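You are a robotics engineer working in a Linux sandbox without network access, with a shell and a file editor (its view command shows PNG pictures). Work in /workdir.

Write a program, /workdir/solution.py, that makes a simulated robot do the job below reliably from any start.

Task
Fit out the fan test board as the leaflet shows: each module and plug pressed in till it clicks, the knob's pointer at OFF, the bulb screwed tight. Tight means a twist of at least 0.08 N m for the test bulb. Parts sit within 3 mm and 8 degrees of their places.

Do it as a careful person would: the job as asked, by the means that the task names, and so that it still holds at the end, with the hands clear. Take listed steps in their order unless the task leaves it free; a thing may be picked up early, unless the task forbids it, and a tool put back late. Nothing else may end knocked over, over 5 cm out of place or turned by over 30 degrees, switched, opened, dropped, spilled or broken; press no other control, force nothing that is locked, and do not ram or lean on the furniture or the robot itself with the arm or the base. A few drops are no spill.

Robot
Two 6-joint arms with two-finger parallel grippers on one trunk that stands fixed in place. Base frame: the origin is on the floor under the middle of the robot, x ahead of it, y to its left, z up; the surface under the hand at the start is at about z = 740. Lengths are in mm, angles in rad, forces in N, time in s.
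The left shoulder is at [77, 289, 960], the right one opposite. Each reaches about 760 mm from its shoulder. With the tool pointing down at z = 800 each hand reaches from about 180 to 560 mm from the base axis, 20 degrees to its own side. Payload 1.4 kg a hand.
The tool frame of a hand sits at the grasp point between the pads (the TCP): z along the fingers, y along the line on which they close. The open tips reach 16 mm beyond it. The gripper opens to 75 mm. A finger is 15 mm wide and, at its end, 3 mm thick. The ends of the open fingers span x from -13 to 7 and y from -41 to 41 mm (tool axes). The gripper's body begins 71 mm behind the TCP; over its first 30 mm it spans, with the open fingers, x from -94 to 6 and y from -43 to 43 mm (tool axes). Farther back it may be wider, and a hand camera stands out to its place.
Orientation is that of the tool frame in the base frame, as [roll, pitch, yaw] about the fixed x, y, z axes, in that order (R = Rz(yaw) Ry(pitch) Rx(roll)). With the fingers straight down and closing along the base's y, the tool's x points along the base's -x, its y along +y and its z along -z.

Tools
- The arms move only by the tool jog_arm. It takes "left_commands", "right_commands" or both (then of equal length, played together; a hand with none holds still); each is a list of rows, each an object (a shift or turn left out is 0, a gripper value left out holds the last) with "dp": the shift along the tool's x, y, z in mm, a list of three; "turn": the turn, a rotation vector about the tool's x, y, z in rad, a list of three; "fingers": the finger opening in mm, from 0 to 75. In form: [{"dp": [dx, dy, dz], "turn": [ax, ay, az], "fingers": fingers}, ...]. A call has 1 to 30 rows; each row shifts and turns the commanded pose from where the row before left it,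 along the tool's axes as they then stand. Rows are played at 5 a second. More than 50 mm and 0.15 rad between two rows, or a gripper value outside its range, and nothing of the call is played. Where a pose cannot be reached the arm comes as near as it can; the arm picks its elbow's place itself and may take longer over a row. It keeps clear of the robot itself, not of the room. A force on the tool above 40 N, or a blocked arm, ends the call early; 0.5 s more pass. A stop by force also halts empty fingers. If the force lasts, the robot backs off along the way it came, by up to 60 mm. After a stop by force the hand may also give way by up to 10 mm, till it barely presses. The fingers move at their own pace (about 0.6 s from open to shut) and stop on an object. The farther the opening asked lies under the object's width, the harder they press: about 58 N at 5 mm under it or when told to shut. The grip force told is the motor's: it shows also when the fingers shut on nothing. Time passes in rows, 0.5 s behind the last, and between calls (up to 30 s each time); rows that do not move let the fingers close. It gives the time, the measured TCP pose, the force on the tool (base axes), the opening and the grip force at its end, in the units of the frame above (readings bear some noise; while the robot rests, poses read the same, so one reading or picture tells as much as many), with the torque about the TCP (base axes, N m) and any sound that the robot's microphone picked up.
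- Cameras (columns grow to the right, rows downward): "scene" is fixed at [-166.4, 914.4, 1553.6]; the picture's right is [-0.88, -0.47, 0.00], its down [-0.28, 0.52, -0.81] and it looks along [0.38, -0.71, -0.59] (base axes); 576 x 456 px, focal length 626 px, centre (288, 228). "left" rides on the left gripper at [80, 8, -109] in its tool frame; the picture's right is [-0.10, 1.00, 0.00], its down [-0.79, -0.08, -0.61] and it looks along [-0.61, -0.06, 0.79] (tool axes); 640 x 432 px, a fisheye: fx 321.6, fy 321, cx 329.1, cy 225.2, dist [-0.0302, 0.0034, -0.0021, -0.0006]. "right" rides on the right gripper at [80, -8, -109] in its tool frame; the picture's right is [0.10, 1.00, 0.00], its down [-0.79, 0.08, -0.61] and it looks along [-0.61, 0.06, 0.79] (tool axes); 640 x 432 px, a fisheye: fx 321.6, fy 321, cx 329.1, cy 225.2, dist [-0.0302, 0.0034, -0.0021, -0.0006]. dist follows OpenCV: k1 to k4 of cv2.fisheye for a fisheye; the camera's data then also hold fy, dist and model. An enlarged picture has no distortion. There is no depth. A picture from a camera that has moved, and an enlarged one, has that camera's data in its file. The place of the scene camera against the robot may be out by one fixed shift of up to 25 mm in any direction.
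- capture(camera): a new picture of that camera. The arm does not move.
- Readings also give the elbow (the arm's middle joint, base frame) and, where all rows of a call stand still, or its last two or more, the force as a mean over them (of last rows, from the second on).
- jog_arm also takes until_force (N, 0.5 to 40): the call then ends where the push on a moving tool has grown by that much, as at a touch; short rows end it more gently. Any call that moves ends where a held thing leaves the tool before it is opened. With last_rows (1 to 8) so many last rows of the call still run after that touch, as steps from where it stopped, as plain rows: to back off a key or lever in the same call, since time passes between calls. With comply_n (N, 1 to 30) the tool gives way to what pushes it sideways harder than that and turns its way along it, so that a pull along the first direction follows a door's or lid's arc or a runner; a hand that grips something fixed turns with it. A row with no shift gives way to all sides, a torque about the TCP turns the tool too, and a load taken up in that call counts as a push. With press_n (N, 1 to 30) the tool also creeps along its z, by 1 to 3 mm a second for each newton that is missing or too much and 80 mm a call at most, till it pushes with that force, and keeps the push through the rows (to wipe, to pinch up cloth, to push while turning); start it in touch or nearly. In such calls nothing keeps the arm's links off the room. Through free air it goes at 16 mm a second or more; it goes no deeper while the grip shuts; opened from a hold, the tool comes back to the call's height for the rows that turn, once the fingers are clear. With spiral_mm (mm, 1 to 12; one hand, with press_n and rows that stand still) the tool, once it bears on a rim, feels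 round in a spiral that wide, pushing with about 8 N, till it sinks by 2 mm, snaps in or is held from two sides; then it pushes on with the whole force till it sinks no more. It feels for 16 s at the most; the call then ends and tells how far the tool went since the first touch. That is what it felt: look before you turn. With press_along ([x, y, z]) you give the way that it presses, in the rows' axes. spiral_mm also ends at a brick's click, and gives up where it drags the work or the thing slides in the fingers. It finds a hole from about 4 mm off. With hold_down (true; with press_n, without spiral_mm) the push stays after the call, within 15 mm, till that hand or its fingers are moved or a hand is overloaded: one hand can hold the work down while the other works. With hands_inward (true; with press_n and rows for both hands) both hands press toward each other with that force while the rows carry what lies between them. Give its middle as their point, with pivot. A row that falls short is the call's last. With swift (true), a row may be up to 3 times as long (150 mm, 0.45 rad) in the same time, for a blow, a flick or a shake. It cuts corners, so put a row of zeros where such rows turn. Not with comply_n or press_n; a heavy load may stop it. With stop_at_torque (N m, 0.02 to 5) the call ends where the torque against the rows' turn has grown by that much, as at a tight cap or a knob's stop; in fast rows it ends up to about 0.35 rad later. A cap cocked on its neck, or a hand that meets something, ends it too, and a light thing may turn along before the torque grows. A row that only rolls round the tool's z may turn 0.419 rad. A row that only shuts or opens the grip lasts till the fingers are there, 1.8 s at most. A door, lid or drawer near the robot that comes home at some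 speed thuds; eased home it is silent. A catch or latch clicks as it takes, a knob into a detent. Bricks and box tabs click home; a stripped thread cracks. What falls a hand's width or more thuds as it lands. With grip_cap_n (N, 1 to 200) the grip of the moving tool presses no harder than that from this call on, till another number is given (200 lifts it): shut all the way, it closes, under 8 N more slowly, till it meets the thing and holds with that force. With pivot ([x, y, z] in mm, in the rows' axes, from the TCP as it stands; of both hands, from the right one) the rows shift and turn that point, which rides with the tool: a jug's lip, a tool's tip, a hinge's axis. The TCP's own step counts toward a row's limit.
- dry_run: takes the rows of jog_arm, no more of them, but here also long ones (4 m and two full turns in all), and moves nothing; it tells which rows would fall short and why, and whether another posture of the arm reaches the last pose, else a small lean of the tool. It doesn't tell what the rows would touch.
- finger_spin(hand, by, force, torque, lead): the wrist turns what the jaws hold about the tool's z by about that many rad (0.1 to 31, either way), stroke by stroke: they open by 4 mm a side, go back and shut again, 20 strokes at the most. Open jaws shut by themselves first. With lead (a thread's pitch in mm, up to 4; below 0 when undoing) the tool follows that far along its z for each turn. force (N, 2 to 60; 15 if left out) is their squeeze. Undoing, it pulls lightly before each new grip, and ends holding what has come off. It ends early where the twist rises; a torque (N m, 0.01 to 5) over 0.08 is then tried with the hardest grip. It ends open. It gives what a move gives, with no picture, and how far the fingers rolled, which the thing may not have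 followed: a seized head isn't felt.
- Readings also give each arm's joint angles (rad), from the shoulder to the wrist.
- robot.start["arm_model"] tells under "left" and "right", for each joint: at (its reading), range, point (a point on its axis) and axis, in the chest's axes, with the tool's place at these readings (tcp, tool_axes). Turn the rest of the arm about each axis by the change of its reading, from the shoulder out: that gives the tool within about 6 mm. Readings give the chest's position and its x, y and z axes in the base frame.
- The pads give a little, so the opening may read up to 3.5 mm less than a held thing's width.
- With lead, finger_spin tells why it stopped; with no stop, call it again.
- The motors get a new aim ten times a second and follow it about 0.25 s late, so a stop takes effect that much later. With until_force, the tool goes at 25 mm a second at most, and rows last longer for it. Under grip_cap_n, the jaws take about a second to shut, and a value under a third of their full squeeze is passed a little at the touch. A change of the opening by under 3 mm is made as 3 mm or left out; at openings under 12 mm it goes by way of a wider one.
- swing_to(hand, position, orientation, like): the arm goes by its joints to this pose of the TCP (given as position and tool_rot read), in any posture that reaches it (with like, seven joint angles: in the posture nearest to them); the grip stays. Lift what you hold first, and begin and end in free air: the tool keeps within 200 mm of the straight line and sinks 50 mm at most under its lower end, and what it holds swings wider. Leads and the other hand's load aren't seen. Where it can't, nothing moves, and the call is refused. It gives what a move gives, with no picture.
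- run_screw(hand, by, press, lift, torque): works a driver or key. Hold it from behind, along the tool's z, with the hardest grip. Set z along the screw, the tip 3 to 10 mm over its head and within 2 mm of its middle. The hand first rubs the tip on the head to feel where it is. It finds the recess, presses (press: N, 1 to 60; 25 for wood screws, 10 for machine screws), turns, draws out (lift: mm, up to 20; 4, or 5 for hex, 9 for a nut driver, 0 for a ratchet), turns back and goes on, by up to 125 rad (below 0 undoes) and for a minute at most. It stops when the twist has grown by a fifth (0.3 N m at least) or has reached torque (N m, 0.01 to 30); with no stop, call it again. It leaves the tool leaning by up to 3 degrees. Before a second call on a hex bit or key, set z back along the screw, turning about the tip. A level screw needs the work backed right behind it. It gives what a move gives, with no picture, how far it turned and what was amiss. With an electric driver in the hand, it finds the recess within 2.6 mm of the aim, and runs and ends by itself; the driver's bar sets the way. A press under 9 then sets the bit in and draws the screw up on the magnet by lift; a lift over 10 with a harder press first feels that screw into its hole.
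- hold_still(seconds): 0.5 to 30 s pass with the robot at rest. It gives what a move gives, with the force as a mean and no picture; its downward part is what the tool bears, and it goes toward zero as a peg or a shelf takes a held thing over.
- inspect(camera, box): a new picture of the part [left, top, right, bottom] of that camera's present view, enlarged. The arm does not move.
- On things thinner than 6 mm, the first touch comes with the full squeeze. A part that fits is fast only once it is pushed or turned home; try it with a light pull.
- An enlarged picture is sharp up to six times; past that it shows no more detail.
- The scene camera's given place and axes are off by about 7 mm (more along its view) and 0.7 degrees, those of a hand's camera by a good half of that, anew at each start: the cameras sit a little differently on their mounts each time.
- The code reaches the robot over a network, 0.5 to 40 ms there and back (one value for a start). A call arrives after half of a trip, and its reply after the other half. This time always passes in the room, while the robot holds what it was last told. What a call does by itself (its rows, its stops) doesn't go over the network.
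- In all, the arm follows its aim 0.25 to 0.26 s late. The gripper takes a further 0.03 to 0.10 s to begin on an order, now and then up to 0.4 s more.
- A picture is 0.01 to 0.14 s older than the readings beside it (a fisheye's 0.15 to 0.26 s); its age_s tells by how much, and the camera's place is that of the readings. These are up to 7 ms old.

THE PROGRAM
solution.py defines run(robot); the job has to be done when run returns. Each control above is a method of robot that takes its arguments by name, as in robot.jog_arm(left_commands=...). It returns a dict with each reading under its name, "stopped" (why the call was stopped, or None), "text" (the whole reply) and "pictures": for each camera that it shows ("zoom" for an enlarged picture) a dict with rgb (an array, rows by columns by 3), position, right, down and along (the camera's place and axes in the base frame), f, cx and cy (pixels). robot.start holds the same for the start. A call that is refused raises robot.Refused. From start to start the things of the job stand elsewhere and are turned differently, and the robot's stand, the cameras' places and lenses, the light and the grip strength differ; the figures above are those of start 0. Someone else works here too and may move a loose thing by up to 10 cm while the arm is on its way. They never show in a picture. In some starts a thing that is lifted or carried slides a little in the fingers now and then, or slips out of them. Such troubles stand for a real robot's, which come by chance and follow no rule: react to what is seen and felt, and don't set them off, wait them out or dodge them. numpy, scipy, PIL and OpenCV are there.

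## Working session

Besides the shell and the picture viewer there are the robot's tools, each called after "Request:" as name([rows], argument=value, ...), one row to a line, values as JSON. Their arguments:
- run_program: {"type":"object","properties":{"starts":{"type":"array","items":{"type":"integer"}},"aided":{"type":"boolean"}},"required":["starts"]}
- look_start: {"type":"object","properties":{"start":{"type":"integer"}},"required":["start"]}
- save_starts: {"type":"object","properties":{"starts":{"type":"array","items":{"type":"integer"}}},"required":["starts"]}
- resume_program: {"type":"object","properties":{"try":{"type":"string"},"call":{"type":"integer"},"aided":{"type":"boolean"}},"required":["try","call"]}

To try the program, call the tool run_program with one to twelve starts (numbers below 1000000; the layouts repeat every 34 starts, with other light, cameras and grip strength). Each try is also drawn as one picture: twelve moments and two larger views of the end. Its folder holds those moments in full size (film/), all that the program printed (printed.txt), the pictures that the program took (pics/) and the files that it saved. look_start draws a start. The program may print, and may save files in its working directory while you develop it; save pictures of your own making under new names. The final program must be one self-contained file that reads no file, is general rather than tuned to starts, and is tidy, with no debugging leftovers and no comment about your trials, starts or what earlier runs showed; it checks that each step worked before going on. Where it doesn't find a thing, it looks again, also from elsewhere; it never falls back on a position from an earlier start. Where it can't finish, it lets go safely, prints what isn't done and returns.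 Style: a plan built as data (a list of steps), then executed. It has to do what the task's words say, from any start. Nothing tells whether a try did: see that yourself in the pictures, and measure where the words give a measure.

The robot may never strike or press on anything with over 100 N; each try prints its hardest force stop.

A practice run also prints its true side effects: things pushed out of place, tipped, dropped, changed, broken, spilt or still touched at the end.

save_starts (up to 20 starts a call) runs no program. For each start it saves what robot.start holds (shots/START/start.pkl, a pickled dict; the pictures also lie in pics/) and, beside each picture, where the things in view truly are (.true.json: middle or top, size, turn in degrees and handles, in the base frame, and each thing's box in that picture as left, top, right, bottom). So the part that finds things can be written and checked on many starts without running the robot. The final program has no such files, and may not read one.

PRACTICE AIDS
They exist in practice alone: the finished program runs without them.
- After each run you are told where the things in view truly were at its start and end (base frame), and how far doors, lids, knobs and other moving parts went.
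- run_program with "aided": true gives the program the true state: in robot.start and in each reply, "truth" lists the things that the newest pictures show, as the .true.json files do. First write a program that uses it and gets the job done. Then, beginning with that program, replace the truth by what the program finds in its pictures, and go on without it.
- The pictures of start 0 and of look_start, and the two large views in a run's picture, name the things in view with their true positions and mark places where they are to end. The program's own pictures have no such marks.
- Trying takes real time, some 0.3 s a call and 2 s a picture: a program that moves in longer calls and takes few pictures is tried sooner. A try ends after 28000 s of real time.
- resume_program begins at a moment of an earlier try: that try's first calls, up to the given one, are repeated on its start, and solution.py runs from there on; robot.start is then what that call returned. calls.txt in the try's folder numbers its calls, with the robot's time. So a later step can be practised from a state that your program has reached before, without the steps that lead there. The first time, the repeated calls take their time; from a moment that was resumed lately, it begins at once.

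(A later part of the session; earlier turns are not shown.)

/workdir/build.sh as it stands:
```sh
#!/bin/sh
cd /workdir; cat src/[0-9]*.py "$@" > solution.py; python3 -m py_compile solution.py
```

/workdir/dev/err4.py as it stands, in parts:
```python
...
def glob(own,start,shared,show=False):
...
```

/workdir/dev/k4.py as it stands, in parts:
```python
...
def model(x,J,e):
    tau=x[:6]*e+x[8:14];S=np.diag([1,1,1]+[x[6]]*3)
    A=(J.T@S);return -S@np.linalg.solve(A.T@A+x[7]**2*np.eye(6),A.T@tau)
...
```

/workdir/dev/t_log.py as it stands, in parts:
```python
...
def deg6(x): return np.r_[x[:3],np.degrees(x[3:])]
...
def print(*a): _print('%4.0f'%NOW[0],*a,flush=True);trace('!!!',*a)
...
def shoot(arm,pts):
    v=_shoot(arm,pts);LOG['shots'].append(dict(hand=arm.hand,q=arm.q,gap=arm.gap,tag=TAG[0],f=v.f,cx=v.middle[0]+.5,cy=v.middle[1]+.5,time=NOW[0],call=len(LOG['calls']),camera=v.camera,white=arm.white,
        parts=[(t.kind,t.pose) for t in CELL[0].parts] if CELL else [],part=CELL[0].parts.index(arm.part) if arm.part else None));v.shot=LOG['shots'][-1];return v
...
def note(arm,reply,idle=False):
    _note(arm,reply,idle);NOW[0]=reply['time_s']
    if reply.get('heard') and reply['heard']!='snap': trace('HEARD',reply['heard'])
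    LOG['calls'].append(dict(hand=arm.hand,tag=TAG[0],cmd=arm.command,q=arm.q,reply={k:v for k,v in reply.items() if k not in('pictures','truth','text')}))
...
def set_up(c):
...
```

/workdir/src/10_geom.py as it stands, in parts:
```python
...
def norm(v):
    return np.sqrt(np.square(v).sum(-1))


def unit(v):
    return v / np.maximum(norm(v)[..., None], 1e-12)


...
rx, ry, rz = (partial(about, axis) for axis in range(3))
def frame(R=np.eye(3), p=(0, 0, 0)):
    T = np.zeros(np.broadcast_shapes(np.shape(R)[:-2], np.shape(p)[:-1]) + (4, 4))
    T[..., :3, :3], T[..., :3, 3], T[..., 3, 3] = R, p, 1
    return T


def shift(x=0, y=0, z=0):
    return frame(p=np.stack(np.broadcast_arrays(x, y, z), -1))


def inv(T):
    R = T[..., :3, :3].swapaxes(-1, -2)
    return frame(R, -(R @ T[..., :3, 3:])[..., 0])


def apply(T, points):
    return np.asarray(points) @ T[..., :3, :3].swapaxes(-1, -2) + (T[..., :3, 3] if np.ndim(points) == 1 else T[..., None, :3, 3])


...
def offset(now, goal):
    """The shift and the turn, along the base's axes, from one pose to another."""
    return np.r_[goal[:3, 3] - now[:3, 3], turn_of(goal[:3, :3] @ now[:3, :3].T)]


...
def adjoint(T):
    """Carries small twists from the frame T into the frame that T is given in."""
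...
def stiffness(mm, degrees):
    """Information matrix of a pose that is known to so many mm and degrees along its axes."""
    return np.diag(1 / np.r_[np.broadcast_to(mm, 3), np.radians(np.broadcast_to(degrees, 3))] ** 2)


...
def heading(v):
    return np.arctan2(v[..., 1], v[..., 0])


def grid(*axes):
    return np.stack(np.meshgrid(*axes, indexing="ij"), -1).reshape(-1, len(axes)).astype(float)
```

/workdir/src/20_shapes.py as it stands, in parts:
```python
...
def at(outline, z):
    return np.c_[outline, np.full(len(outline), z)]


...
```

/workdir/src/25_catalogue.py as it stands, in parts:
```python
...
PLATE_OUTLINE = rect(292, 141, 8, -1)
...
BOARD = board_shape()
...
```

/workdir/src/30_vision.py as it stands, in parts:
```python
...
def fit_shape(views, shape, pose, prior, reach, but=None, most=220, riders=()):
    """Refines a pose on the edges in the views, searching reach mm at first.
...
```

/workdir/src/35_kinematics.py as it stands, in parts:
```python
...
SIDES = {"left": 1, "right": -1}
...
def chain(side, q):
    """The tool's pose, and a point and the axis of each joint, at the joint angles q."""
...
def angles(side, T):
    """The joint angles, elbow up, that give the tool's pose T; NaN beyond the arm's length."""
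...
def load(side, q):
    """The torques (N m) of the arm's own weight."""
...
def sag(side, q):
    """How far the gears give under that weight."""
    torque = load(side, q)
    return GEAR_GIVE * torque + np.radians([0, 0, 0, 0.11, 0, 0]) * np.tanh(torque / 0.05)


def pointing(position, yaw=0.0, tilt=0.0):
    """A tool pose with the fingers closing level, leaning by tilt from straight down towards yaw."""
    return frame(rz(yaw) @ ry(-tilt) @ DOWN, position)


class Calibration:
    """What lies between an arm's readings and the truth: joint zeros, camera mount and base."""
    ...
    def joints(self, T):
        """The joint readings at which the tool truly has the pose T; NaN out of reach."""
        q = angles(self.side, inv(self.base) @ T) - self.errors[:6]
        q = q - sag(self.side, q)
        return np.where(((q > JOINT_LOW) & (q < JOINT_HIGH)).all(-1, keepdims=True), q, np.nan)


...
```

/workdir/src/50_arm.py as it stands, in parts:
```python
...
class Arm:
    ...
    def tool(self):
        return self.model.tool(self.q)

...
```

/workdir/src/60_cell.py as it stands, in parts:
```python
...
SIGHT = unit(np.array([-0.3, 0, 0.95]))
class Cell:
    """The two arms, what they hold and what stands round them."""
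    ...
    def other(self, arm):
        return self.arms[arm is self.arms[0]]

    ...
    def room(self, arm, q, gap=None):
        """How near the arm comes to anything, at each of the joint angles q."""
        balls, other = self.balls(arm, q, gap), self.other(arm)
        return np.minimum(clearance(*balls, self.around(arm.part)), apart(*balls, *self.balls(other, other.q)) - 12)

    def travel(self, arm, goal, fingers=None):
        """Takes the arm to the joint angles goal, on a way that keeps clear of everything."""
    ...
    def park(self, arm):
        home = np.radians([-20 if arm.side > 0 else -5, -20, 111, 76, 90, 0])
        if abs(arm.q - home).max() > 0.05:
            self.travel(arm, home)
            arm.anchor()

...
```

```bash
cd /workdir; cat dev/t_x8.py; cat > dev/t_x9.py <<'EOF'

USE_CACHE=True
def run(robot):
    cell=Cell(robot);set_up(cell);b=cell.board
    def resid(arm,v):
        cam=v.camera;v.covers=[(t,.4) for t in cell.parts];A=adjoint(inv(cam)@b);prior=A.T@stiffness(8,1.5)@A
        f=max((fit_shape([v],BOARD,b@shift(*n),prior,8,most=500) for n in grid([-8,0,8],[-8,0,8])),key=lambda f:f.score)
        return f,offset(cam,b@inv(f.pose)@cam),offset(b,f.pose)
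    arm=cell.arms[1];cell.park(cell.arms[0])
    for goal in ([15,70,34,74,51,-86],[13,65,36,82,80,104],[2,58,42,85,60,93],[30,50,50,65,112,42],[23,65,41,66,91,15],[23,63,48,60,91,15],[10,45,70,70,80,80],[15,70,34,74,51,-86],[23,65,41,66,91,15]):
        q=np.radians(goal)
        try:
            while cell.room(arm,q)<8: q[1]-=.01
            cell.travel(arm,q,40)
        except Trouble as t: print(t);continue
        pts=apply(b,at(PLATE_OUTLINE*1.1,0));v1=arm.shoot(pts);q1=arm.q
        arm.note(robot.hold_still(seconds=1));v2=arm.shoot(pts)
        print(np.degrees(arm.q).round(0),'moved',np.degrees(arm.q-q1),'lead',np.degrees(arm.command-arm.q))
        for v in (v1,v2):
            f,r,d=resid(arm,v);print('    %.2f/%.2f'%(f.score,f.shown),deg6(r),deg6(d))
    cell.park(arm)
EOF
cp runs/032_start17/found.pkl tmp/found17.pkl; ./build.sh dev/t_log.py dev/t_x9.py
```

```text
USE_CACHE=True
PLAN_=PLAN;_perform=perform
def perform(cell,step):
    if PLAN.index(step) in {'8':(1,5,12,14,15),'7':(1,14)}[START]: _perform(cell,step)
```

Request:
run_program(starts=[17])

```text
start 17: the program ran to its end; ended at 68 s after 45 calls; force stops 0; side effects: none; picture: runs/033_start17/film.png
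truly, at the start (base frame, mm): bulb holder middle [360.0, 169.0, 763.0], turned 114.0 degrees; capacitor socket middle [459.0, 161.0, 753.0], turned 2.0 degrees; two-pin socket middle [502.0, -507.0, 753.0], turned 94.0 degrees; three-pin socket middle [246.0, 192.0, 753.0], turned 153.0 degrees; main switch middle [307.0, -108.0, 755.0], turned 58.0 degrees; fuse base middle [227.0, -276.0, 753.0], turned 112.0 degrees; pilot lamp middle [237.0, -70.0, 756.0], turned -116.0 degrees; rocker switch middle [262.0, -210.0, 755.0], turned -161.0 degrees; rocker switch middle [310.0, -33.0, 755.0], turned 0.0 degrees; rocker switch middle [325.0, -180.0, 755.0], turned 128.0 degrees; fan regulator middle [272.0, 94.0, 759.0], turned 4.0 degrees; test bulb middle [619.0, -364.0, 776.0], turned 47.0 degrees; fuse carrier middle [531.0, -79.0, 749.0], turned -113.0 degrees; regulator knob middle [361.0, -527.0, 749.0], turned 5.0 degrees; test capacitor middle [244.0, -157.0, 752.0], turned 60.0 degrees; test capacitor middle [535.0, -123.0, 752.0], turned 152.0 degrees
truly, at the end (base frame, mm): bulb holder middle [360.0, 169.0, 763.0], turned 114.0 degrees; capacitor socket middle [459.0, 161.0, 753.0], turned 2.0 degrees; two-pin socket middle [502.0, -507.0, 753.0], turned 94.0 degrees; three-pin socket middle [246.0, 192.0, 753.0], turned 153.0 degrees; main switch middle [307.0, -108.0, 755.0], turned 58.0 degrees; fuse base middle [227.0, -276.0, 753.0], turned 112.0 degrees; pilot lamp middle [237.0, -70.0, 756.0], turned -116.0 degrees; rocker switch middle [262.0, -210.0, 755.0], turned -161.0 degrees; rocker switch middle [310.0, -33.0, 755.0], turned 0.0 degrees; rocker switch middle [325.0, -180.0, 755.0], turned 128.0 degrees; fan regulator middle [272.0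, 94.0, 759.0], turned 4.0 degrees; test bulb middle [619.0, -364.0, 776.0], turned 47.0 degrees; fuse carrier middle [531.0, -79.0, 749.0], turned -113.0 degrees; regulator knob middle [361.0, -527.0, 749.0], turned 5.0 degrees; test capacitor middle [244.0, -157.0, 752.0], turned 60.0 degrees; test capacitor middle [535.0, -123.0, 752.0], turned 152.0 degrees
  12 [ 15.  71.  31.  75.  51. -86.] moved [ 0.   0.5 -1.2  0.6  0.  -0. ] lead [-0.3 -1.2  2.8 -0.9 -0.  -0.2]
  12     0.46/0.67 [ 8.7  6.4 17.9  0.9 -3.7  1.1] [-12.3  -4.6  -9.   -0.9   3.7  -1.1]
  12     0.92/0.72 [-11.6  -4.6  -1.9   0.   -0.2   0.1] [11.7  4.9  2.3 -0.   0.2 -0.1]
  22 [ 13.  66.  35.  83.  80. 104.] moved [-0.  -0.1 -1.  -0.1  0.   0. ] lead [-0.3 -1.2  1.1 -1.  -0.  -0. ]
  22     0.82/0.65 [-7.6 -2.2  2.3  0.4 -0.6  0.1] [ 5.4  1.1 -1.1 -0.4  0.6 -0.1]
  22     0.81/0.66 [-9.  -2.5 -2.6  0.1  0.3  0.1] [10.   2.4  2.1 -0.1 -0.3 -0.1]
  26 [ 2. 58. 43. 85. 60. 93.] moved [-0. -0. -0. -0. -0.  0.] lead [-0.1 -0.6 -0.9 -0.4 -0.1  0.1]
  26     0.84/0.88 [-3.8  0.5 -2.   0.   0.5  0.2] [ 6.3 -0.4  1.1 -0.  -0.5 -0.2]
  26     0.84/0.88 [-3.7  0.5 -2.   0.   0.5  0.2] [ 6.2 -0.4  1.1 -0.  -0.5 -0.2]
  32 [ 30.  50.  50.  65. 112.  42.] moved [-0.1  0.  -0.   0.1  0.   0. ] lead [ 0.2 -0.3  0.1 -0.4 -0.3 -0. ]
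  32     0.82/0.43 [-1.5 -0.8 -1.1  0.1 -0.2 -0.1] [ 1.   0.5  1.  -0.1  0.2  0.1]
  32     0.82/0.43 [-1.7 -0.3 -1.2  0.2 -0.2 -0. ] [ 0.9 -0.2  1.1 -0.2  0.2  0. ]
  36 [23. 64. 41. 67. 91. 15.] moved [-0.   0.  -0.1  0.1  0.  -0. ] lead [-0.3  0.2 -0.2 -1.3 -0.1 -0.2]
  36     0.85/0.63 [-6.2 -2.5 -1.2 -0.  -0.1  0. ] [ 5.9  2.6  1.2  0.   0.1 -0. ]
  36     0.85/0.63 [-6.1 -2.5 -1.6  0.  -0.2  0. ] [ 5.7  2.5  1.6 -0.   0.2 -0. ]
  40 [23. 62. 48. 60. 91. 15.] moved [ 0.  0.  0. -0.  0.  0.] lead [-0.4  0.2  0.  -0.4 -0.2 -0.2]
  40     0.87/0.56 [-3.7 -2.2 -0.9 -0.  -0.  -0.1] [3.6 2.2 0.9 0.  0.  0.1]
  40     0.87/0.56 [-3.7 -2.2 -0.8  0.  -0.  -0.1] [ 3.7  2.2  0.7 -0.   0.   0.1]
  47 [10. 45. 70. 70. 80. 80.] moved [-0.  -0.   0.1 -0.  -0.  -0. ] lead [-0.4 -0.3 -0.1  0.1 -0.2 -0. ]
  47     0.78/0.64 [-0.4 -0.4  0.   0.   0.5 -0. ] [ 2.1  0.3 -0.1 -0.  -0.5  0. ]
  47     0.78/0.64 [-0.2 -0.3  0.2  0.   0.4 -0. ] [ 1.9  0.3 -0.3 -0.  -0.4  0. ]
  56 [ 15.  70.  34.  75.  51. -86.] moved [ 0.   0.1 -0.  -0.  -0.  -0. ] lead [ 0.5 -0.3 -0.3 -0.8  0.3  0.3]
  56     0.92/0.71 [-10.5  -4.   -1.5  -0.1  -0.1   0.1] [10.6  4.3  1.9  0.1  0.1 -0.1]
  56     0.92/0.71 [-10.6  -3.9  -1.5  -0.1  -0.1   0.1] [10.8  4.3  1.9  0.1  0.1 -0.1]
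  63 [23. 65. 41. 67. 91. 15.] moved [ 0. -0. -0. -0.  0.  0.] lead [ 0.3 -0.7 -0.2 -0.7  0.   0.2]
  63     0.86/0.62 [-6.  -2.6 -0.8  0.1 -0.1  0. ] [ 5.8  2.4  0.8 -0.1  0.1 -0. ]
  63     0.85/0.62 [-6.  -2.6 -0.9  0.1 -0.1  0. ] [ 5.9  2.4  0.8 -0.1  0.1 -0. ]
```

```bash
cd /workdir; cat > dev/_t.py <<'EOF'
from dev.lib import *
np.set_printoptions(precision=2,suppress=True,linewidth=190)
import json
A=json.load(open(sorted(glob.glob('runs/033_start17/pics/*_zoom.json'))[0]))
L=pickle.load(open('runs/032_start17/log.pkl','rb'))
for m in L['shots']:
    if m['time']>985 and m['time']<1200 and m['hand']=='right':
        r=[c for c in L['calls'][:m['call']] if c['hand']=='right'][-1]['reply'];h='right'
        told=frame(Rotation.from_euler("xyz",r[h+"_tool_rot"]).as_matrix(),r[h+"_position"]);raw=np.delete(np.array(r[h+"_joint angles"]),2)
        print(round(m['time']),np.degrees(r[h+"_joint angles"]).round(0),deg6(offset(chain(-1,raw)[0],told)),r.get('chest position'),r[h+'_elbow'],chain(-1,raw)[1][2])
print(r.keys())
EOF
python3 -m dev._t
```

```text
992 [ 15.  70.   0.  34.  74.  51. -86.] [-0.03 -0.05  0.    0.02 -0.05 -0.03] [0.0, 0.0, 960.0] [319.0, -229.1, 1049.0] [ 318.72 -228.68 1049.48]
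997 [  39.   48.    0.   52.   80.  109. -111.] [-0.11  0.01  0.49  0.07  0.01 -0.07] [0.0, 0.0, 960.0] [228.2, -164.0, 1137.0] [ 228.   -163.87 1136.6 ]
1038 [ 13.  65.   0.  36.  82.  80. 104.] [-0.25  0.1  -0.36 -0.    0.04  0.02] [0.0, 0.0, 960.0] [313.0, -242.1, 1071.0] [ 313.   -241.56 1070.72]
1040 [ 2. 58.  0. 42. 85. 60. 93.] [-0.21  0.05 -0.26 -0.02  0.06  0.05] [0.0, 0.0, 960.0] [303.0, -293.0, 1101.1] [ 303.05 -293.19 1101.08]
1072 [17. 21.  0. 95. 80. 72. 62.] [ 0.15  0.19  0.61  0.04 -0.1   0.03] [0.0, 0.0, 960.0] [169.1, -265.9, 1206.8] [ 169.43 -265.55 1206.42]
1075 [ 7. 42.  0. 63. 83. 70. 83.] [ 0.16 -0.07 -0.1  -0.01  0.03 -0.03] [0.0, 0.0, 960.0] [254.1, -275.0, 1156.9] [ 254.08 -275.22 1157.08]
1079 [ 30.  50.   0.  50.  65. 112.  42.] [ 0.14 -0.43  0.2  -0.06 -0.09 -0.05] [0.0, 0.0, 960.0] [252.2, -189.1, 1131.0] [ 251.58 -189.29 1130.84]
1084 [-21.  55.   0.  46.  78.  61. 102.] [ 0.16  0.26  0.62  0.02 -0.03 -0.03] [0.0, 0.0, 960.0] [281.8, -385.0, 1110.1] [ 281.69 -384.71 1109.89]
1087 [-20.  36.   0.  73.  84.  71.  70.] [ 0.02 -0.29 -0.   -0.06 -0.02  0.02] [0.0, 0.0, 960.0] [224.1, -357.9, 1175.0] [ 223.96 -358.37 1174.4 ]
1089 [-21.  15.   0. 103.  82.  77.  39.] [ 0.48 -0.24  0.01 -0.11 -0.01  0.03] [0.0, 0.0, 960.0] [141.8, -331.0, 1215.0] [ 141.82 -330.61 1215.26]
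1094 [-11.  16.   0. 102.  82. 106. -54.] [ 0.1  -0.02 -0.05  0.13 -0.03  0.06] [0.0, 0.0, 960.0] [149.9, -318.0, 1214.1] [ 150.25 -317.54 1214.01]
1097 [ -4.  36.   0.  72.  84. 110. -78.] [-0.13  0.37 -0.01  0.02 -0.04  0.06] [0.0, 0.0, 960.0] [236.0, -312.9, 1172.9] [ 236.08 -313.58 1172.54]
1101 [-21.  50.   0.  45.  73.  84. -19.] [ 0.34  0.09  0.08 -0.04  0.02 -0.05] [0.0, 0.0, 960.0] [267.0, -378.0, 1131.0] [ 266.93 -377.89 1131.04]
1160 [23. 65.  0. 41. 66. 91. 15.] [ 0.46 -0.31  0.27  0.   -0.08 -0.06] [0.0, 0.0, 960.0] [298.9, -199.9, 1070.9] [ 299.36 -199.36 1070.72]
1180 [23. 63.  0. 48. 61. 91. 15.] [ 0.03  0.41  0.56  0.08 -0.01  0.05] [0.0, 0.0, 960.0] [295.0, -201.9, 1080.0] [ 295.6  -202.33 1080.22]
1190 [  51.   17.    0.  134.  -22.  103. -101.] [ 0.17  0.46  0.56  0.07 -0.14  0.02] [0.0, 0.0, 960.0] [121.0, -226.0, 1213.2] [ 121.1  -225.63 1212.75]
dict_keys(['stopped', 'time_s', 'left_position', 'left_tool_rot', 'left_wrist_force', 'left_torque', 'left_grip_width', 'left_finger_force', 'left_joint angles', 'left_elbow', 'right_position', 'right_tool_rot', 'right_wrist_force', 'right_torque', 'right_grip_width', 'right_finger_force', 'right_joint angles', 'right_elbow', "right joints allow a turn about the tool's z of", 'chest position', 'chest axes', 'stops so far'])
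```

```bash
cd /workdir; cat > dev/t_x9.py <<'EOF'

USE_CACHE=True
def run(robot):
    cell=Cell(robot);set_up(cell);b=cell.board;OUT=[]
    for arm in cell.arms:
        cell.park(cell.other(arm));Q=[]
        for x in (-90,0,90):
            target=apply(b,[x,0,0])
            yaw,tilt,distance=grid(np.radians(np.arange(-165,180,15)),np.radians(np.arange(-30,61,10)),[200,240,280,320,360,400]).T
            q=arm.model.joints(pointing(target,yaw,tilt)@frame(p=-np.outer(distance,SIGHT)-arm.model.mount[:3,3]))
            q=q[q[:,2]<1.15];Q.append(q[cell.room(arm,q)>20])
        q=np.vstack(Q);w=np.array([2,2,6,1.5,1,.3]);todo=[q[:,2].argmin()]
        while len(todo)<16: todo.append(cdist(q*w,q[todo]*w).min(1).argmax())
        while todo:
            try: cell.travel(arm,q[todo.pop(abs(q[todo]-arm.q).max(1).argmin())],0)
            except Trouble as t: continue
            q1=arm.q;arm.note(robot.hold_still(seconds=1));q2=arm.q
            v=arm.shoot(apply(b,at(PLATE_OUTLINE*1.1,0)));cam=v.camera;v.covers=[(t,.4) for t in cell.parts];A=adjoint(inv(cam)@b);prior=A.T@stiffness(8,1.5)@A
            f=max((fit_shape([v],BOARD,b@shift(*n),prior,8,most=500) for n in grid([-8,0,8],[-8,0,8])),key=lambda f:f.score)
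            OUT.append((arm.hand,q1,q2,inv(cam)@f.pose,f.information,f.score,f.shown,arm.command))
    pickle.dump((OUT,b,{a.hand:a.model.errors for a in cell.arms}),open('sweep.pkl','wb'))
    for arm in cell.arms: cell.park(arm)
EOF
for k in 1 5 6 7 11 18 19; do cp runs/032_start$k/found.pkl tmp/found$k.pkl; done; ./build.sh dev/t_log.py dev/t_x9.py
```

```text
(no output)
```

Request:
run_program(starts=[17,1,5])

```text
start 17: the program ran to its end; ended at 161 s after 105 calls; force stops 0; side effects: none; picture: runs/034_start17/film.png
truly, at the start (base frame, mm): bulb holder middle [360.0, 169.0, 763.0], turned 114.0 degrees; capacitor socket middle [459.0, 161.0, 753.0], turned 2.0 degrees; two-pin socket middle [502.0, -507.0, 753.0], turned 94.0 degrees; three-pin socket middle [246.0, 192.0, 753.0], turned 153.0 degrees; main switch middle [307.0, -108.0, 755.0], turned 58.0 degrees; fuse base middle [227.0, -276.0, 753.0], turned 112.0 degrees; pilot lamp middle [237.0, -70.0, 756.0], turned -116.0 degrees; rocker switch middle [262.0, -210.0, 755.0], turned -161.0 degrees; rocker switch middle [310.0, -33.0, 755.0], turned 0.0 degrees; rocker switch middle [325.0, -180.0, 755.0], turned 128.0 degrees; fan regulator middle [272.0, 94.0, 759.0], turned 4.0 degrees; test bulb middle [619.0, -364.0, 776.0], turned 47.0 degrees; fuse carrier middle [531.0, -79.0, 749.0], turned -113.0 degrees; regulator knob middle [361.0, -527.0, 749.0], turned 5.0 degrees; test capacitor middle [244.0, -157.0, 752.0], turned 60.0 degrees; test capacitor middle [535.0, -123.0, 752.0], turned 152.0 degrees
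truly, at the end (base frame, mm): bulb holder middle [360.0, 169.0, 763.0], turned 114.0 degrees; capacitor socket middle [459.0, 161.0, 753.0], turned 2.0 degrees; two-pin socket middle [502.0, -507.0, 753.0], turned 94.0 degrees; three-pin socket middle [246.0, 192.0, 753.0], turned 153.0 degrees; main switch middle [307.0, -108.0, 755.0], turned 58.0 degrees; fuse base middle [227.0, -276.0, 753.0], turned 112.0 degrees; pilot lamp middle [237.0, -70.0, 756.0], turned -116.0 degrees; rocker switch middle [262.0, -210.0, 755.0], turned -161.0 degrees; rocker switch middle [310.0, -33.0, 755.0], turned 0.0 degrees; rocker switch middle [325.0, -180.0, 755.0], turned 128.0 degrees; fan regulator middle [272.0, 94.0, 759.0], turned 4.0 degrees; test bulb middle [619.0, -364.0, 776.0], turned 47.0 degrees; fuse carrier middle [531.0, -79.0, 749.0], turned -113.0 degrees; regulator knob middle [361.0, -527.0, 749.0], turned 5.0 degrees; test capacitor middle [244.0, -157.0, 752.0], turned 60.0 degrees; test capacitor middle [535.0, -123.0, 752.0], turned 152.0 degrees

start 1: the program ran to its end; ended at 181 s after 107 calls; force stops 0; side effects: none; picture: runs/034_start1/film.png
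truly, at the start (base frame, mm): bulb holder middle [709.0, 269.0, 763.0], turned -21.0 degrees; capacitor socket middle [557.0, 278.0, 753.0], turned 36.0 degrees; two-pin socket middle [699.0, -317.0, 753.0], turned 110.0 degrees; three-pin socket middle [340.0, 216.0, 753.0], turned 19.0 degrees; main switch middle [324.0, -228.0, 755.0], turned 33.0 degrees; fuse base middle [623.0, 13.0, 753.0], turned -11.0 degrees; pilot lamp middle [318.0, -337.0, 756.0], turned -16.0 degrees; rocker switch middle [390.0, 63.0, 755.0], turned 33.0 degrees; rocker switch middle [355.0, -83.0, 755.0], turned 26.0 degrees; rocker switch middle [405.0, -16.0, 755.0], turned 74.0 degrees; fan regulator middle [463.0, 202.0, 759.0], turned -142.0 degrees; test bulb middle [407.0, -327.0, 776.0], turned 172.0 degrees; fuse carrier middle [462.0, -211.0, 749.0], turned -160.0 degrees; regulator knob middle [400.0, -389.0, 749.0], turned 113.0 degrees; test capacitor middle [367.0, -191.0, 752.0], turned 29.0 degrees; test capacitor middle [387.0, -132.0, 752.0], turned -119.0 degrees
truly, at the end (base frame, mm): bulb holder middle [709.0, 269.0, 763.0], turned -21.0 degrees; capacitor socket middle [557.0, 278.0, 753.0], turned 36.0 degrees; two-pin socket middle [699.0, -317.0, 753.0], turned 110.0 degrees; three-pin socket middle [340.0, 216.0, 753.0], turned 19.0 degrees; main switch middle [324.0, -228.0, 755.0], turned 33.0 degrees; fuse base middle [623.0, 13.0, 753.0], turned -11.0 degrees; pilot lamp middle [318.0, -337.0, 756.0], turned -16.0 degrees; rocker switch middle [390.0, 63.0, 755.0], turned 33.0 degrees; rocker switch middle [355.0, -83.0, 755.0], turned 26.0 degrees; rocker switch middle [405.0, -16.0, 755.0], turned 74.0 degrees; fan regulator middle [463.0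, 202.0, 759.0], turned -142.0 degrees; test bulb middle [407.0, -327.0, 776.0], turned 172.0 degrees; fuse carrier middle [462.0, -211.0, 749.0], turned -160.0 degrees; regulator knob middle [400.0, -389.0, 749.0], turned 113.0 degrees; test capacitor middle [367.0, -191.0, 752.0], turned 29.0 degrees; test capacitor middle [387.0, -132.0, 752.0], turned -119.0 degrees

start 5: the program ran to its end; ended at 168 s after 105 calls; force stops 0; side effects: none; picture: runs/034_start5/film.png
truly, at the start (base frame, mm): bulb holder middle [599.0, 363.0, 763.0], turned 89.0 degrees; capacitor socket middle [511.0, 313.0, 753.0], turned 151.0 degrees; two-pin socket middle [296.0, -181.0, 753.0], turned 17.0 degrees; three-pin socket middle [263.0, 228.0, 753.0], turned -118.0 degrees; main switch middle [312.0, -18.0, 755.0], turned -44.0 degrees; fuse base middle [333.0, -118.0, 753.0], turned 75.0 degrees; pilot lamp middle [309.0, 95.0, 756.0], turned -117.0 degrees; rocker switch middle [318.0, 159.0, 755.0], turned 78.0 degrees; rocker switch middle [383.0, -43.0, 755.0], turned 4.0 degrees; rocker switch middle [239.0, 127.0, 755.0], turned -169.0 degrees; fan regulator middle [367.0, 316.0, 759.0], turned 52.0 degrees; test bulb middle [615.0, -211.0, 759.0], turned 84.0 degrees; fuse carrier middle [293.0, -258.0, 749.0], turned 116.0 degrees; regulator knob middle [269.0, -329.0, 749.0], turned 123.0 degrees; test capacitor middle [447.0, -350.0, 752.0], turned -77.0 degrees; test capacitor middle [249.0, -42.0, 752.0], turned -34.0 degrees
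truly, at the end (base frame, mm): bulb holder middle [599.0, 363.0, 763.0], turned 89.0 degrees; capacitor socket middle [511.0, 313.0, 753.0], turned 151.0 degrees; two-pin socket middle [296.0, -181.0, 753.0], turned 17.0 degrees; three-pin socket middle [263.0, 228.0, 753.0], turned -118.0 degrees; main switch middle [312.0, -18.0, 755.0], turned -44.0 degrees; fuse base middle [333.0, -118.0, 753.0], turned 75.0 degrees; pilot lamp middle [309.0, 95.0, 756.0], turned -117.0 degrees; rocker switch middle [318.0, 159.0, 755.0], turned 78.0 degrees; rocker switch middle [383.0, -43.0, 755.0], turned 4.0 degrees; rocker switch middle [239.0, 127.0, 755.0], turned -169.0 degrees; fan regulator middle [367.0, 316.0, 759.0], turned 52.0 degrees; test bulb middle [615.0, -211.0, 759.0], turned 84.0 degrees; fuse carrier middle [293.0, -258.0, 749.0], turned 116.0 degrees; regulator knob middle [269.0, -329.0, 749.0], turned 123.0 degrees; test capacitor middle [447.0, -350.0, 752.0], turned -77.0 degrees; test capacitor middle [249.0, -42.0, 752.0], turned -34.0 degrees
```

```bash
cd /workdir; cat > dev/c12.py <<'EOF'
from dev.lib import *
np.set_printoptions(precision=1,suppress=True,linewidth=190)
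for k in (17,1,5):
    OUT,b,E=pickle.load(open('runs/034_start%d/sweep.pkl'%k,'rb'))
    for hand in SIDES:
        M=Calibration(SIDES[hand],E[hand]);print(k,hand,np.degrees(E[hand][:6]))
        for h,q1,q,seen,info,sc,sh,cmd in sorted([o for o in OUT if o[0]==hand],key=lambda o:-o[2][2]):
            if sc<.6 or sh<.4: continue
            T=M.tool(q);true=b@inv(seen)@inv(M.mount)
            qt=angles(M.side,inv(M.base)@true);qm=q+E[hand][:6]+sag(M.side,q)
            P=chain(M.side,qm)[1];w=apply(M.base,P[3]);loc=apply(inv(T),w);d=apply(true,loc)-w
            R=rz(-heading(P[3]-P[0]));rr=norm(P[3]-P[1]);u=unit(P[3]-P[1])
            o=offset(T,true)
            print('  ',np.degrees(q).round(0),'r %.0f dr %5.1f'%(rr,d@u),'wrist',R@d,'ang',np.degrees(R@o[3:]),'dq',np.degrees(qt-qm),'moved %.1f'%np.degrees(abs(q-q1).max()))
EOF
python3 -m dev.c12
```

```text
17 left [-2.3  0.2  0.8  1.7  1.8  0.3]
   [ 20.  52.  66.  55.  27. -84.] r 462 dr  -0.1 wrist [-0.1 -0.2 -0.2] ang [-0.1  0.   0.1] dq [ 0.  -0.1  0.2 -0.3 -0.1  0.2] moved 0.1
   [ 29.  46.  65.  62.  68. 102.] r 463 dr   0.3 wrist [ 0.5  0.4 -0.8] ang [-0.1  0.2  0.1] dq [-0.   0.2 -0.1  0.1 -0.1  0. ] moved 0.1
   [55. 45. 63. 41. 99. 21.] r 468 dr  -0.3 wrist [-0.2 -0.2 -0.3] ang [ 0.  -0.1  0.1] dq [ 0.  -0.   0.1 -0.1  0.1  0.1] moved 0.0
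   [  49.   34.   63.   79.   97. -104.] r 469 dr   0.5 wrist [0.4 1.4 0.3] ang [-0.2 -0.   0. ] dq [-0.2  0.1 -0.3  0.1 -0.2 -0.1] moved 0.0
   [ 61.  32.  63.  81. 117.  88.] r 469 dr  -1.0 wrist [-0.7 -0.2 -0.8] ang [ 0.1 -0.1  0.1] dq [ 0.  -0.2  0.5 -0.3  0.1  0.1] moved 0.1
   [ 18.  28.  59.  86.  69. 106.] r 474 dr   1.0 wrist [ 0.7 -1.   0.7] ang [0.2 0.2 0. ] dq [ 0.1  0.2 -0.5  0.4  0.2  0.1] moved 0.0
   [  19.   51.   57.   81.   48. -107.] r 479 dr  -0.6 wrist [-0.6  0.  -0.1] ang [-0.  -0.1 -0. ] dq [-0.  -0.2  0.3 -0.2 -0.  -0. ] moved 0.0
   [ 62.  56.  57.  65. 107. -90.] r 479 dr  -1.2 wrist [-1.1 -0.2 -0.6] ang [-0.1 -0.1 -0. ] dq [ 0.  -0.3  0.7 -0.5 -0.1  0. ] moved 0.0
   [ 33.  57.  53.  59.  58. 107.] r 484 dr   0.6 wrist [ 0.8 -0.2 -0.8] ang [-0.2  0.3 -0. ] dq [ 0.   0.3 -0.4  0.4 -0.2  0. ] moved 0.0
   [ 62.  57.  53.  67. 137.  89.] r 485 dr  -0.2 wrist [-0.2  0.6  0. ] ang [-0.   0.1  0.2] dq [-0.1 -0.   0.   0.1 -0.   0.1] moved 0.1
   [ 43.  45.  51.  82.  87. -80.] r 489 dr  -1.1 wrist [-1.1  0.6 -0.2] ang [-0.1 -0.1  0. ] dq [-0.1 -0.4  0.7 -0.4 -0.1 -0. ] moved 0.1
   [ 17.  52.  46.  80.  37. -92.] r 495 dr  -0.6 wrist [-0.6 -0.6 -0.2] ang [-0.  0.  0.] dq [ 0.1 -0.3  0.6 -0.4 -0.   0.2] moved 0.1
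   [ 35.  51.  41.  82.  78. 107.] r 501 dr  -1.3 wrist [-1.   0.1 -0.9] ang [ 0.   0.1 -0. ] dq [-0.  -0.5  1.1 -0.5  0.  -0. ] moved 0.0
   [ 47.  61.  38.  56.  66. -41.] r 504 dr  -1.6 wrist [-1.5 -0.5 -0.3] ang [-0.  -0.1  0. ] dq [ 0.1 -0.8  1.6 -0.9 -0.   0.1] moved 0.1
   [ 62.  56.  36.  84. 107. -90.] r 505 dr  -1.8 wrist [-1.8  0.5 -0.2] ang [-0.1 -0.2  0. ] dq [-0.  -1.   1.9 -1.1 -0.1 -0. ] moved 0.1
   [34. 63. 31. 83. 77. 91.] r 510 dr  -3.8 wrist [-3.4 -0.4 -2. ] ang [ 0.  -0.1  0.1] dq [ 0.1 -2.3  4.9 -2.7  0.   0.1] moved 0.1
17 right [ 3.2 -0.6 -0.5 -5.2 -0.3  2.3]
   [41. 47. 66. 54. 94. 11.] r 464 dr  -1.3 wrist [-1.3 -0.3 -0.3] ang [-0.  -0.1 -0. ] dq [-0.  -0.3  0.7 -0.4  0.  -0. ] moved 0.0
   [  35.   37.   65.   83.   90. -114.] r 466 dr   1.0 wrist [ 1.5 -0.5 -0.6] ang [0.1 0.3 0.1] dq [-0.   0.4 -0.5  0.4 -0.1 -0.1] moved 0.0
   [ 20.  34.  65.  84.  81. 111.] r 466 dr   0.3 wrist [ 0.8 -0.6 -0.8] ang [0.1 0.1 0. ] dq [-0.1  0.2 -0.1  0.1 -0.1 -0.1] moved 0.0
   [ 56.  52.  65.  69. 110. -93.] r 467 dr  -0.8 wrist [-0.8  0.7 -0. ] ang [-0.1  0.1  0.1] dq [ 0.1 -0.2  0.4 -0.1  0.1 -0.1] moved 0.0
   [ 49.  48.  64.  79. 130.  97.] r 468 dr  -0.9 wrist [-0.9  0.3 -0.1] ang [ 0.1 -0.1  0. ] dq [ 0.1 -0.2  0.5 -0.3 -0.1  0. ] moved 0.1
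   [ 10.  41.  61.  84.  50. -94.] r 474 dr   0.5 wrist [0.4 0.2 0.3] ang [-0.1 -0.   0.1] dq [ 0.   0.2 -0.3  0.2  0.1 -0.1] moved 0.1
   [ 8. 54. 58. 79. 81. 54.] r 479 dr  -2.0 wrist [-1.9 -0.3 -0.7] ang [ 0.2 -0.1  0.1] dq [-0.  -0.6  1.2 -0.7 -0.2 -0.1] moved 0.0
   [ 42.  51.  57.  63. 104.  41.] r 480 dr  -1.8 wrist [-1.7  0.5 -0.4] ang [-0.  -0.1  0.1] dq [ 0.1 -0.5  1.1 -0.7 -0.  -0. ] moved 0.0
   [ 51.  51.  53.  80. 100. -99.] r 486 dr  -0.2 wrist [-0.1  0.2 -0.4] ang [0.1 0.1 0. ] dq [ 0.  -0.   0.1  0.  -0.1  0. ] moved 0.0
   [ 60.  62.  53.  77. 150.  94.] r 487 dr  -0.2 wrist [-0.2  0.2  0. ] ang [-0.1  0.  -0. ] dq [ 0.  -0.   0.1  0.1  0.1  0.1] moved 0.0
   [ 32.  55.  50.  81.  90. 108.] r 491 dr  -2.2 wrist [-2.1 -1.1 -0.5] ang [0.2 0.1 0. ] dq [-0.1 -0.8  1.5 -0.7 -0.2 -0.1] moved 0.3
   [ 23.  56.  48.  87.  50. -98.] r 494 dr  -3.6 wrist [-3.4 -0.  -1.1] ang [-0.1  0.1  0.1] dq [-0.  -1.2  2.5 -1.1  0.1 -0.2] moved 0.3
   [ 47.  60.  42.  84.  90. -87.] r 501 dr  -3.2 wrist [-3.  -0.7 -1.1] ang [ 0.   0.1 -0. ] dq [-0.1 -1.3  2.8 -1.3 -0.  -0. ] moved 0.3
   [19. 68. 41. 81. 60. 79.] r 502 dr  -5.8 wrist [-5.6 -1.1 -1.3] ang [ 0.3  0.2 -0. ] dq [-0.1 -2.4  5.  -2.4 -0.2 -0.1] moved 0.0
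   [ 42.  62.  35.  82. 109.  72.] r 508 dr  -5.0 wrist [-4.9  0.1 -1.2] ang [ 0.2 -0.1  0. ] dq [ 0.  -2.7  5.4 -2.9 -0.1  0. ] moved 0.1
   [ 41.  66.  28.  84.  85. -32.] r 512 dr -11.4 wrist [-11.1   0.2  -2.9] ang [-0.2  0.1 -0. ] dq [ 0.  -6.9 14.  -7.   0.2  0. ] moved 0.1
1 left [ 0.1  0.2  0.5  0.8 -0.9  3.1]
   [  -7.   53.   65.   73.   31. -106.] r 464 dr   0.4 wrist [ 0.4  1.9 -0.1] ang [-0.2  0.1  0.2] dq [-0.2  0.2 -0.3  0.3 -0.1 -0.1] moved 0.0
   [ 34.  49.  64.  33.  65. -36.] r 467 dr   0.4 wrist [0.3 0.4 0.5] ang [-0.   0.1 -0. ] dq [-0.   0.1 -0.2  0.3 -0.1 -0. ] moved 0.1
   [ 53.  57.  60.  27. 128.  38.] r 474 dr  -0.2 wrist [-0.2  0.2 -0.1] ang [-0.1 -0.1 -0. ] dq [-0.  -0.   0.1 -0.1 -0.1  0. ] moved 0.1
   [ 63.  38.  59.  72. 129.  72.] r 475 dr   0.2 wrist [ 0.5 -0.  -0.4] ang [ 0.  -0.   0.1] dq [-0.   0.2 -0.2  0.1  0.1  0.1] moved 0.0
   [ 11.  35.  59.  75.  73. 115.] r 476 dr  -0.4 wrist [-0.7 -0.5  0.4] ang [ 0.1 -0.  -0. ] dq [ 0.1 -0.2  0.2 -0.1  0.1  0. ] moved 0.0
   [ 44.  57.  57.  64. 110. -94.] r 479 dr  -1.1 wrist [-1.1 -0.3  0.1] ang [ 0.  -0.3 -0. ] dq [ 0.  -0.3  0.6 -0.5  0.   0. ] moved 0.0
   [ 47.  62.  53.  67. 150.  91.] r 486 dr  -0.6 wrist [-0.7  0.1  0.6] ang [-0.   0.  -0.1] dq [-0.  -0.4  0.6 -0.5 -0.  -0.3] moved 0.0
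   [ 29.  38.  52.  66.  69. -45.] r 487 dr   0.8 wrist [0.2 0.7 1.1] ang [0.1 0.1 0.4] dq [-0.1  0.1 -0.5  0.4  0.2  0.2] moved 0.0
   [  57.   41.   46.   81.  118. -113.] r 495 dr  -3.2 wrist [-2.6 -2.7 -2. ] ang [ 0.3 -0.4 -0.1] dq [ 0.3 -1.1  2.3 -1.5  0.3  0.2] moved 0.1
   [42. 56. 45. 47. 88. -5.] r 496 dr  -1.1 wrist [-1.  -0.1 -0.3] ang [ 0.  -0.2 -0. ] dq [ 0.  -0.4  0.8 -0.6  0.  -0. ] moved 0.1
   [ 2. 48. 43. 86. 61. 90.] r 498 dr   1.1 wrist [ 0.4 -1.5  1.6] ang [ 0.1  0.  -0. ] dq [ 0.2  0.3 -0.9  0.6  0.1  0.2] moved 0.1
   [ 62.  66.  42.  49. 148.  63.] r 500 dr  -0.1 wrist [-0.1  0.6  0.4] ang [-0.  0.  0.] dq [-0.1 -0.1  0.1 -0.1 -0.  -0.1] moved 0.0
   [   8.   71.   36.   85.   31. -107.] r 506 dr  -0.6 wrist [-0.6  1.2  0.2] ang [-0.1 -0.1  0.1] dq [-0.1 -0.3  0.6 -0.3 -0.1 -0. ] moved 0.1
   [  50.   65.   31.   78.  110. -103.] r 510 dr  -0.7 wrist [-0.7 -0.2  0. ] ang [ 0.1 -0.2 -0. ] dq [ 0.  -0.5  1.  -0.7  0.1 -0. ] moved 0.2
   [19. 66. 31. 82. 90. 92.] r 510 dr   0.5 wrist [ 0.5 -0.2  0.1] ang [-0.1  0.2 -0.1] dq [ 0.   0.4 -0.8  0.6 -0.1 -0. ] moved 0.1
   [ 62.  72.  30.  81. 150.  91.] r 511 dr  -0.1 wrist [-0.2 -0.6  0.5] ang [ 0.   0.1 -0.1] dq [ 0.1 -0.2  0.2  0.   0.  -0.1] moved 0.5
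1 right [-0.7 -0.2  0.3  2.4 -0.8  0. ]
   [ -10.   54.   65.   76.   32. -110.] r 464 dr   0.4 wrist [ 0.4 -0.4 -0.1] ang [ 0.1  0.1 -0. ] dq [-0.   0.1 -0.2  0.2 -0.1 -0. ] moved 0.0
   [  6.  35.  65.  70.  72. 111.] r 464 dr  -0.6 wrist [-0.7  0.1 -0.1] ang [ 0.  -0.2 -0.1] dq [ 0.  -0.2  0.3 -0.4 -0.   0.1] moved 0.0
   [ 62.  54.  63.  62. 150.  92.] r 468 dr  -0.1 wrist [-0.1 -1.9 -0.2] ang [-0.   0.  -0.1] dq [-0.2 -0.1  0.2 -0.3  0.  -0.2] moved 0.1
   [  38.   30.   63.   76.  109. -114.] r 469 dr  -0.4 wrist [-0.1  1.9 -0.6] ang [-0.3 -0.1 -0. ] dq [ 0.2 -0.   0.2 -0.2  0.3  0.2] moved 0.1
   [ 22.  58.  58.  49.  62. 115.] r 477 dr  -0.3 wrist [-0.5  1.1  0.6] ang [-0.2 -0.1 -0.1] dq [ 0.1 -0.2  0.2 -0.1  0.3  0.1] moved 0.0
   [ 35.  47.  58.  66. 120.  78.] r 477 dr  -1.0 wrist [-0.9  0.6 -0.5] ang [-0.  -0.2  0. ] dq [ 0.1 -0.2  0.6 -0.4  0.   0.1] moved 0.1
   [  9.  33.  57.  79.  72. -65.] r 479 dr   0.8 wrist [0.4 0.5 0.8] ang [-0.2  0.1 -0.1] dq [ 0.   0.2 -0.5  0.4  0.2  0.1] moved 0.1
   [  57.   50.   55.   62.  118. -111.] r 482 dr  -0.0 wrist [ 0.2  0.2 -0.5] ang [-0.1 -0.1 -0. ] dq [ 0.   0.1  0.  -0.1  0.1  0. ] moved 0.1
   [ 35.  57.  48.  48.  71. -36.] r 493 dr  -0.1 wrist [-0.2 -0.2  0.3] ang [-0. -0. -0.] dq [-0.  -0.1  0.1 -0.   0.  -0. ] moved 0.0
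   [ 37.  39.  47.  83. 109.  65.] r 494 dr  -1.0 wrist [-0.7 -0.6 -0.7] ang [ 0.  -0.2 -0.1] dq [-0.1 -0.3  0.8 -0.6 -0.   0. ] moved 0.1
   [-2. 49. 47. 83. 60. 87.] r 495 dr   0.5 wrist [0.2 1.4 0.6] ang [-0.1  0.1 -0. ] dq [ 0.2  0.1 -0.3  0.2  0.1  0.2] moved 0.1
   [  11.   70.   40.   77.   31. -100.] r 503 dr  -1.9 wrist [-1.9 -0.2 -0.4] ang [ 0.1 -0.  -0.1] dq [ 0.  -0.9  1.9 -1.1 -0.2  0.1] moved 0.4
   [  37.   60.   39.   79.   90. -114.] r 504 dr   0.1 wrist [ 0.2 -0.7 -0.3] ang [ 0.  0. -0.] dq [-0.1  0.1 -0.1  0.  -0.  -0. ] moved 0.0
   [ 50.  64.  37.  56. 126.  58.] r 505 dr  -0.9 wrist [-1.   0.7  0.2] ang [-0.  -0.1  0.1] dq [ 0.1 -0.5  1.  -0.6  0.  -0. ] moved 0.0
   [ 21.  61.  33.  80. 100.  80.] r 509 dr  -2.9 wrist [-2.9 -0.  -0.3] ang [-0.  -0.2 -0.1] dq [-0.  -1.7  3.4 -1.9  0.   0.1] moved 0.1
   [  59.   53.   28.   84.  119. -109.] r 512 dr  -0.7 wrist [-0.8  0.4  0. ] ang [-0.2 -0.1 -0. ] dq [ 0.  -0.6  1.1 -0.7  0.2  0. ] moved 0.0
5 left [-0.6 -0.3  0.7  4.  -1.6  1.9]
   [ 48.  22.  65.  71. 101.  29.] r 465 dr   0.3 wrist [ 0.7 -1.8 -0.3] ang [ 0.1 -0.1 -0.1] dq [ 0.2  0.2 -0.2 -0.1  0.2  0.1] moved 0.0
   [ -2.  23.  65.  84.  72. 101.] r 465 dr   1.1 wrist [ 0.9 -0.7  0.6] ang [0.1 0.1 0.1] dq [ 0.1  0.3 -0.5  0.3  0.1  0.2] moved 0.0
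   [ 60.  56.  63.  56. 151.  87.] r 468 dr   0.2 wrist [ 0.3  0.1 -0.4] ang [ 0.1  0.1 -0.1] dq [-0.   0.1 -0.  -0.1  0.1 -0.2] moved 0.0
   [ 34.  50.  63.  78. 129. 111.] r 469 dr   0.1 wrist [0.1 0.6 0.3] ang [-0.1 -0.1 -0. ] dq [-0.1 -0.  -0.  -0.1 -0.1 -0.1] moved 0.0
   [ 38.  47.  62.  51.  79. -38.] r 470 dr   0.9 wrist [ 0.8 -0.8  0.3] ang [ 0.1  0.1 -0. ] dq [ 0.1  0.2 -0.5  0.3  0.1  0. ] moved 0.0
   [   8.   55.   61.   73.   32. -108.] r 471 dr  -1.0 wrist [-1.  -0.3  0.4] ang [-0.1 -0.1  0. ] dq [ 0.  -0.4  0.6 -0.4 -0.1  0.1] moved 0.1
   [ 14.  34.  60.  82.  81. -94.] r 473 dr   1.0 wrist [1.  0.  0.3] ang [-0.   0.1 -0. ] dq [-0.   0.3 -0.6  0.3 -0.  -0. ] moved 0.1
   [ 61.  46.  60.  69. 121. -91.] r 474 dr   0.3 wrist [ 0.5 -0.8 -0.5] ang [ 0.1 -0.  -0.1] dq [ 0.1  0.2 -0.2 -0.   0.1  0. ] moved 0.0
   [22. 52. 54. 67. 71. 95.] r 483 dr  -1.2 wrist [-1.   0.3 -1. ] ang [-0.1  0.1 -0. ] dq [-0.  -0.3  0.8 -0.4 -0.1 -0. ] moved 0.0
   [ 41.  39.  52.  84. 101. -97.] r 487 dr   2.4 wrist [2.7 1.5 0.3] ang [-0.2  0.3 -0.1] dq [-0.2  0.9 -1.6  0.9 -0.2 -0.2] moved 0.1
   [ 63.  36.  51.  82. 120.  74.] r 489 dr   0.8 wrist [ 1.7 -1.4 -1. ] ang [ 0.1  0.2 -0. ] dq [ 0.2  0.5 -0.6  0.3  0.1  0.1] moved 0.0
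   [ 2. 58. 44. 80. 74. 58.] r 498 dr  -3.2 wrist [-3.1 -0.5 -0.8] ang [ 0.1 -0.   0. ] dq [ 0.  -1.3  2.6 -1.4  0.1  0.1] moved 0.0
   [ 42.  54.  43.  84. 120. 101.] r 498 dr  -0.9 wrist [-0.7 -0.1 -0.5] ang [-0.  0. -0.] dq [ 0.  -0.3  0.7 -0.4 -0.  -0. ] moved 0.0
   [ 36.  59.  41.  75.  71. -86.] r 501 dr  -1.1 wrist [-0.8  0.2 -1. ] ang [-0.1  0.1  0.1] dq [-0.  -0.4  1.  -0.6 -0.1  0.1] moved 0.1
   [18. 68. 31. 77. 82. 60.] r 510 dr  -7.0 wrist [-6.4 -0.4 -3.2] ang [ 0.1 -0.   0.1] dq [ 0.  -3.8  8.1 -4.3  0.1  0.1] moved 0.9
   [ 50.  63.  28.  84. 101. -87.] r 512 dr  -0.4 wrist [-0.2  0.5 -0.8] ang [-0.1 -0.   0. ] dq [-0.  -0.3  0.7 -0.5 -0.1 -0. ] moved 0.3
5 right [ 0.1  0.9 -0.7  3.9 -1.5 -0.5]
   [ 55.  49.  66.  23. 107.  21.] r 465 dr  -1.1 wrist [-1.  -1.  -0.6] ang [ 0.1 -0.2  0.3] dq [-0.1 -0.2  0.6 -0.6 -0.3 -0.2] moved 0.0
   [ 19.  35.  65.  69.  72. 111.] r 467 dr  -0.8 wrist [-1.   0.9  0.1] ang [-0.2 -0.3 -0. ] dq [ 0.1 -0.3  0.4 -0.4  0.2  0.1] moved 0.0
   [ 61.  28.  65.  76. 120.  75.] r 468 dr  -1.7 wrist [-0.5  1.  -2.1] ang [-0.2 -0.1  0.1] dq [ 0.1 -0.3  0.9 -0.8  0.2 -0. ] moved 0.0
   [  42.   47.   62.   66.   91. -107.] r 473 dr   0.1 wrist [ 0.1 -0.5  0. ] ang [ 0.  -0.1  0.1] dq [-0.1  0.  -0.1 -0.1 -0.  -0.1] moved 0.1
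   [ 29.  57.  61.  34.  33. -63.] r 474 dr   0.5 wrist [ 0.4 -1.6  0.3] ang [0.2 0.  0.2] dq [-0.1  0.2 -0.5  0.7 -0.3 -0.4] moved 0.1
   [   4.   51.   56.   83.   42. -106.] r 483 dr   1.8 wrist [ 1.5 -0.3  1.1] ang [ 0.1  0.1 -0. ] dq [-0.   0.5 -1.2  0.8 -0.1 -0. ] moved 0.0
   [ 19.  37.  53.  79.  72. 111.] r 488 dr   2.3 wrist [2.3 0.7 0.7] ang [-0.1  0.2 -0. ] dq [ 0.1  0.8 -1.6  0.9  0.2  0.1] moved 0.0
   [ 39.  53.  52.  64. 110.  69.] r 489 dr  -0.7 wrist [-0.8  0.7  0.2] ang [-0.  -0.2  0. ] dq [ 0.1 -0.3  0.5 -0.4  0.   0.1] moved 0.1
   [ 61.  42.  50.  83. 121. -88.] r 492 dr  -1.1 wrist [-0.5  1.2 -1.2] ang [-0.1 -0.1  0. ] dq [ 0.1 -0.2  0.7 -0.5  0.1  0.1] moved 0.1
   [ 63.  61.  47.  39. 134.  53.] r 495 dr  -0.3 wrist [-0.1 -0.7 -0.9] ang [-0.  -0.1  0.2] dq [-0.1 -0.1  0.4 -0.6 -0.1 -0.3] moved 0.2
   [ 36.  63.  45.  44.  45. -58.] r 499 dr  -0.0 wrist [-0.1 -0.9  0.6] ang [0.1 0.1 0.2] dq [-0.1  0.  -0.2  0.4 -0.2 -0.2] moved 0.2
   [ 23.  56.  44.  71.  61. 100.] r 499 dr  -0.2 wrist [-0.3  0.3  0.3] ang [-0.   0.1  0. ] dq [ 0.  -0.1  0.2  0.1  0.   0. ] moved 0.1
   [ 43.  59.  40.  76.  91. -76.] r 503 dr   0.1 wrist [-0.  -0.7  0.4] ang [ 0.1 -0.2 -0. ] dq [-0.1  0.  -0.1 -0.1 -0.1 -0. ] moved 0.1
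   [ 11.  64.  38.  79.  31. -97.] r 505 dr  -1.0 wrist [-1.2  0.   0.7] ang [ 0.1 -0.   0.1] dq [ 0.  -0.5  0.9 -0.2 -0.1 -0.2] moved 0.1
   [ 54.  68.  35.  85. 140. 104.] r 508 dr  -0.6 wrist [-0.6  0.7 -0.2] ang [-0.  -0.1  0.2] dq [ 0.1 -0.5  1.  -0.7  0.1 -0.2] moved 0.6
   [ 41.  61.  29.  67.  69. -44.] r 512 dr  -3.1 wrist [-3.  -0.5 -0.8] ang [0.1 0.1 0.1] dq [-0.  -2.3  4.7 -2.2 -0.1 -0.1] moved 0.6
```

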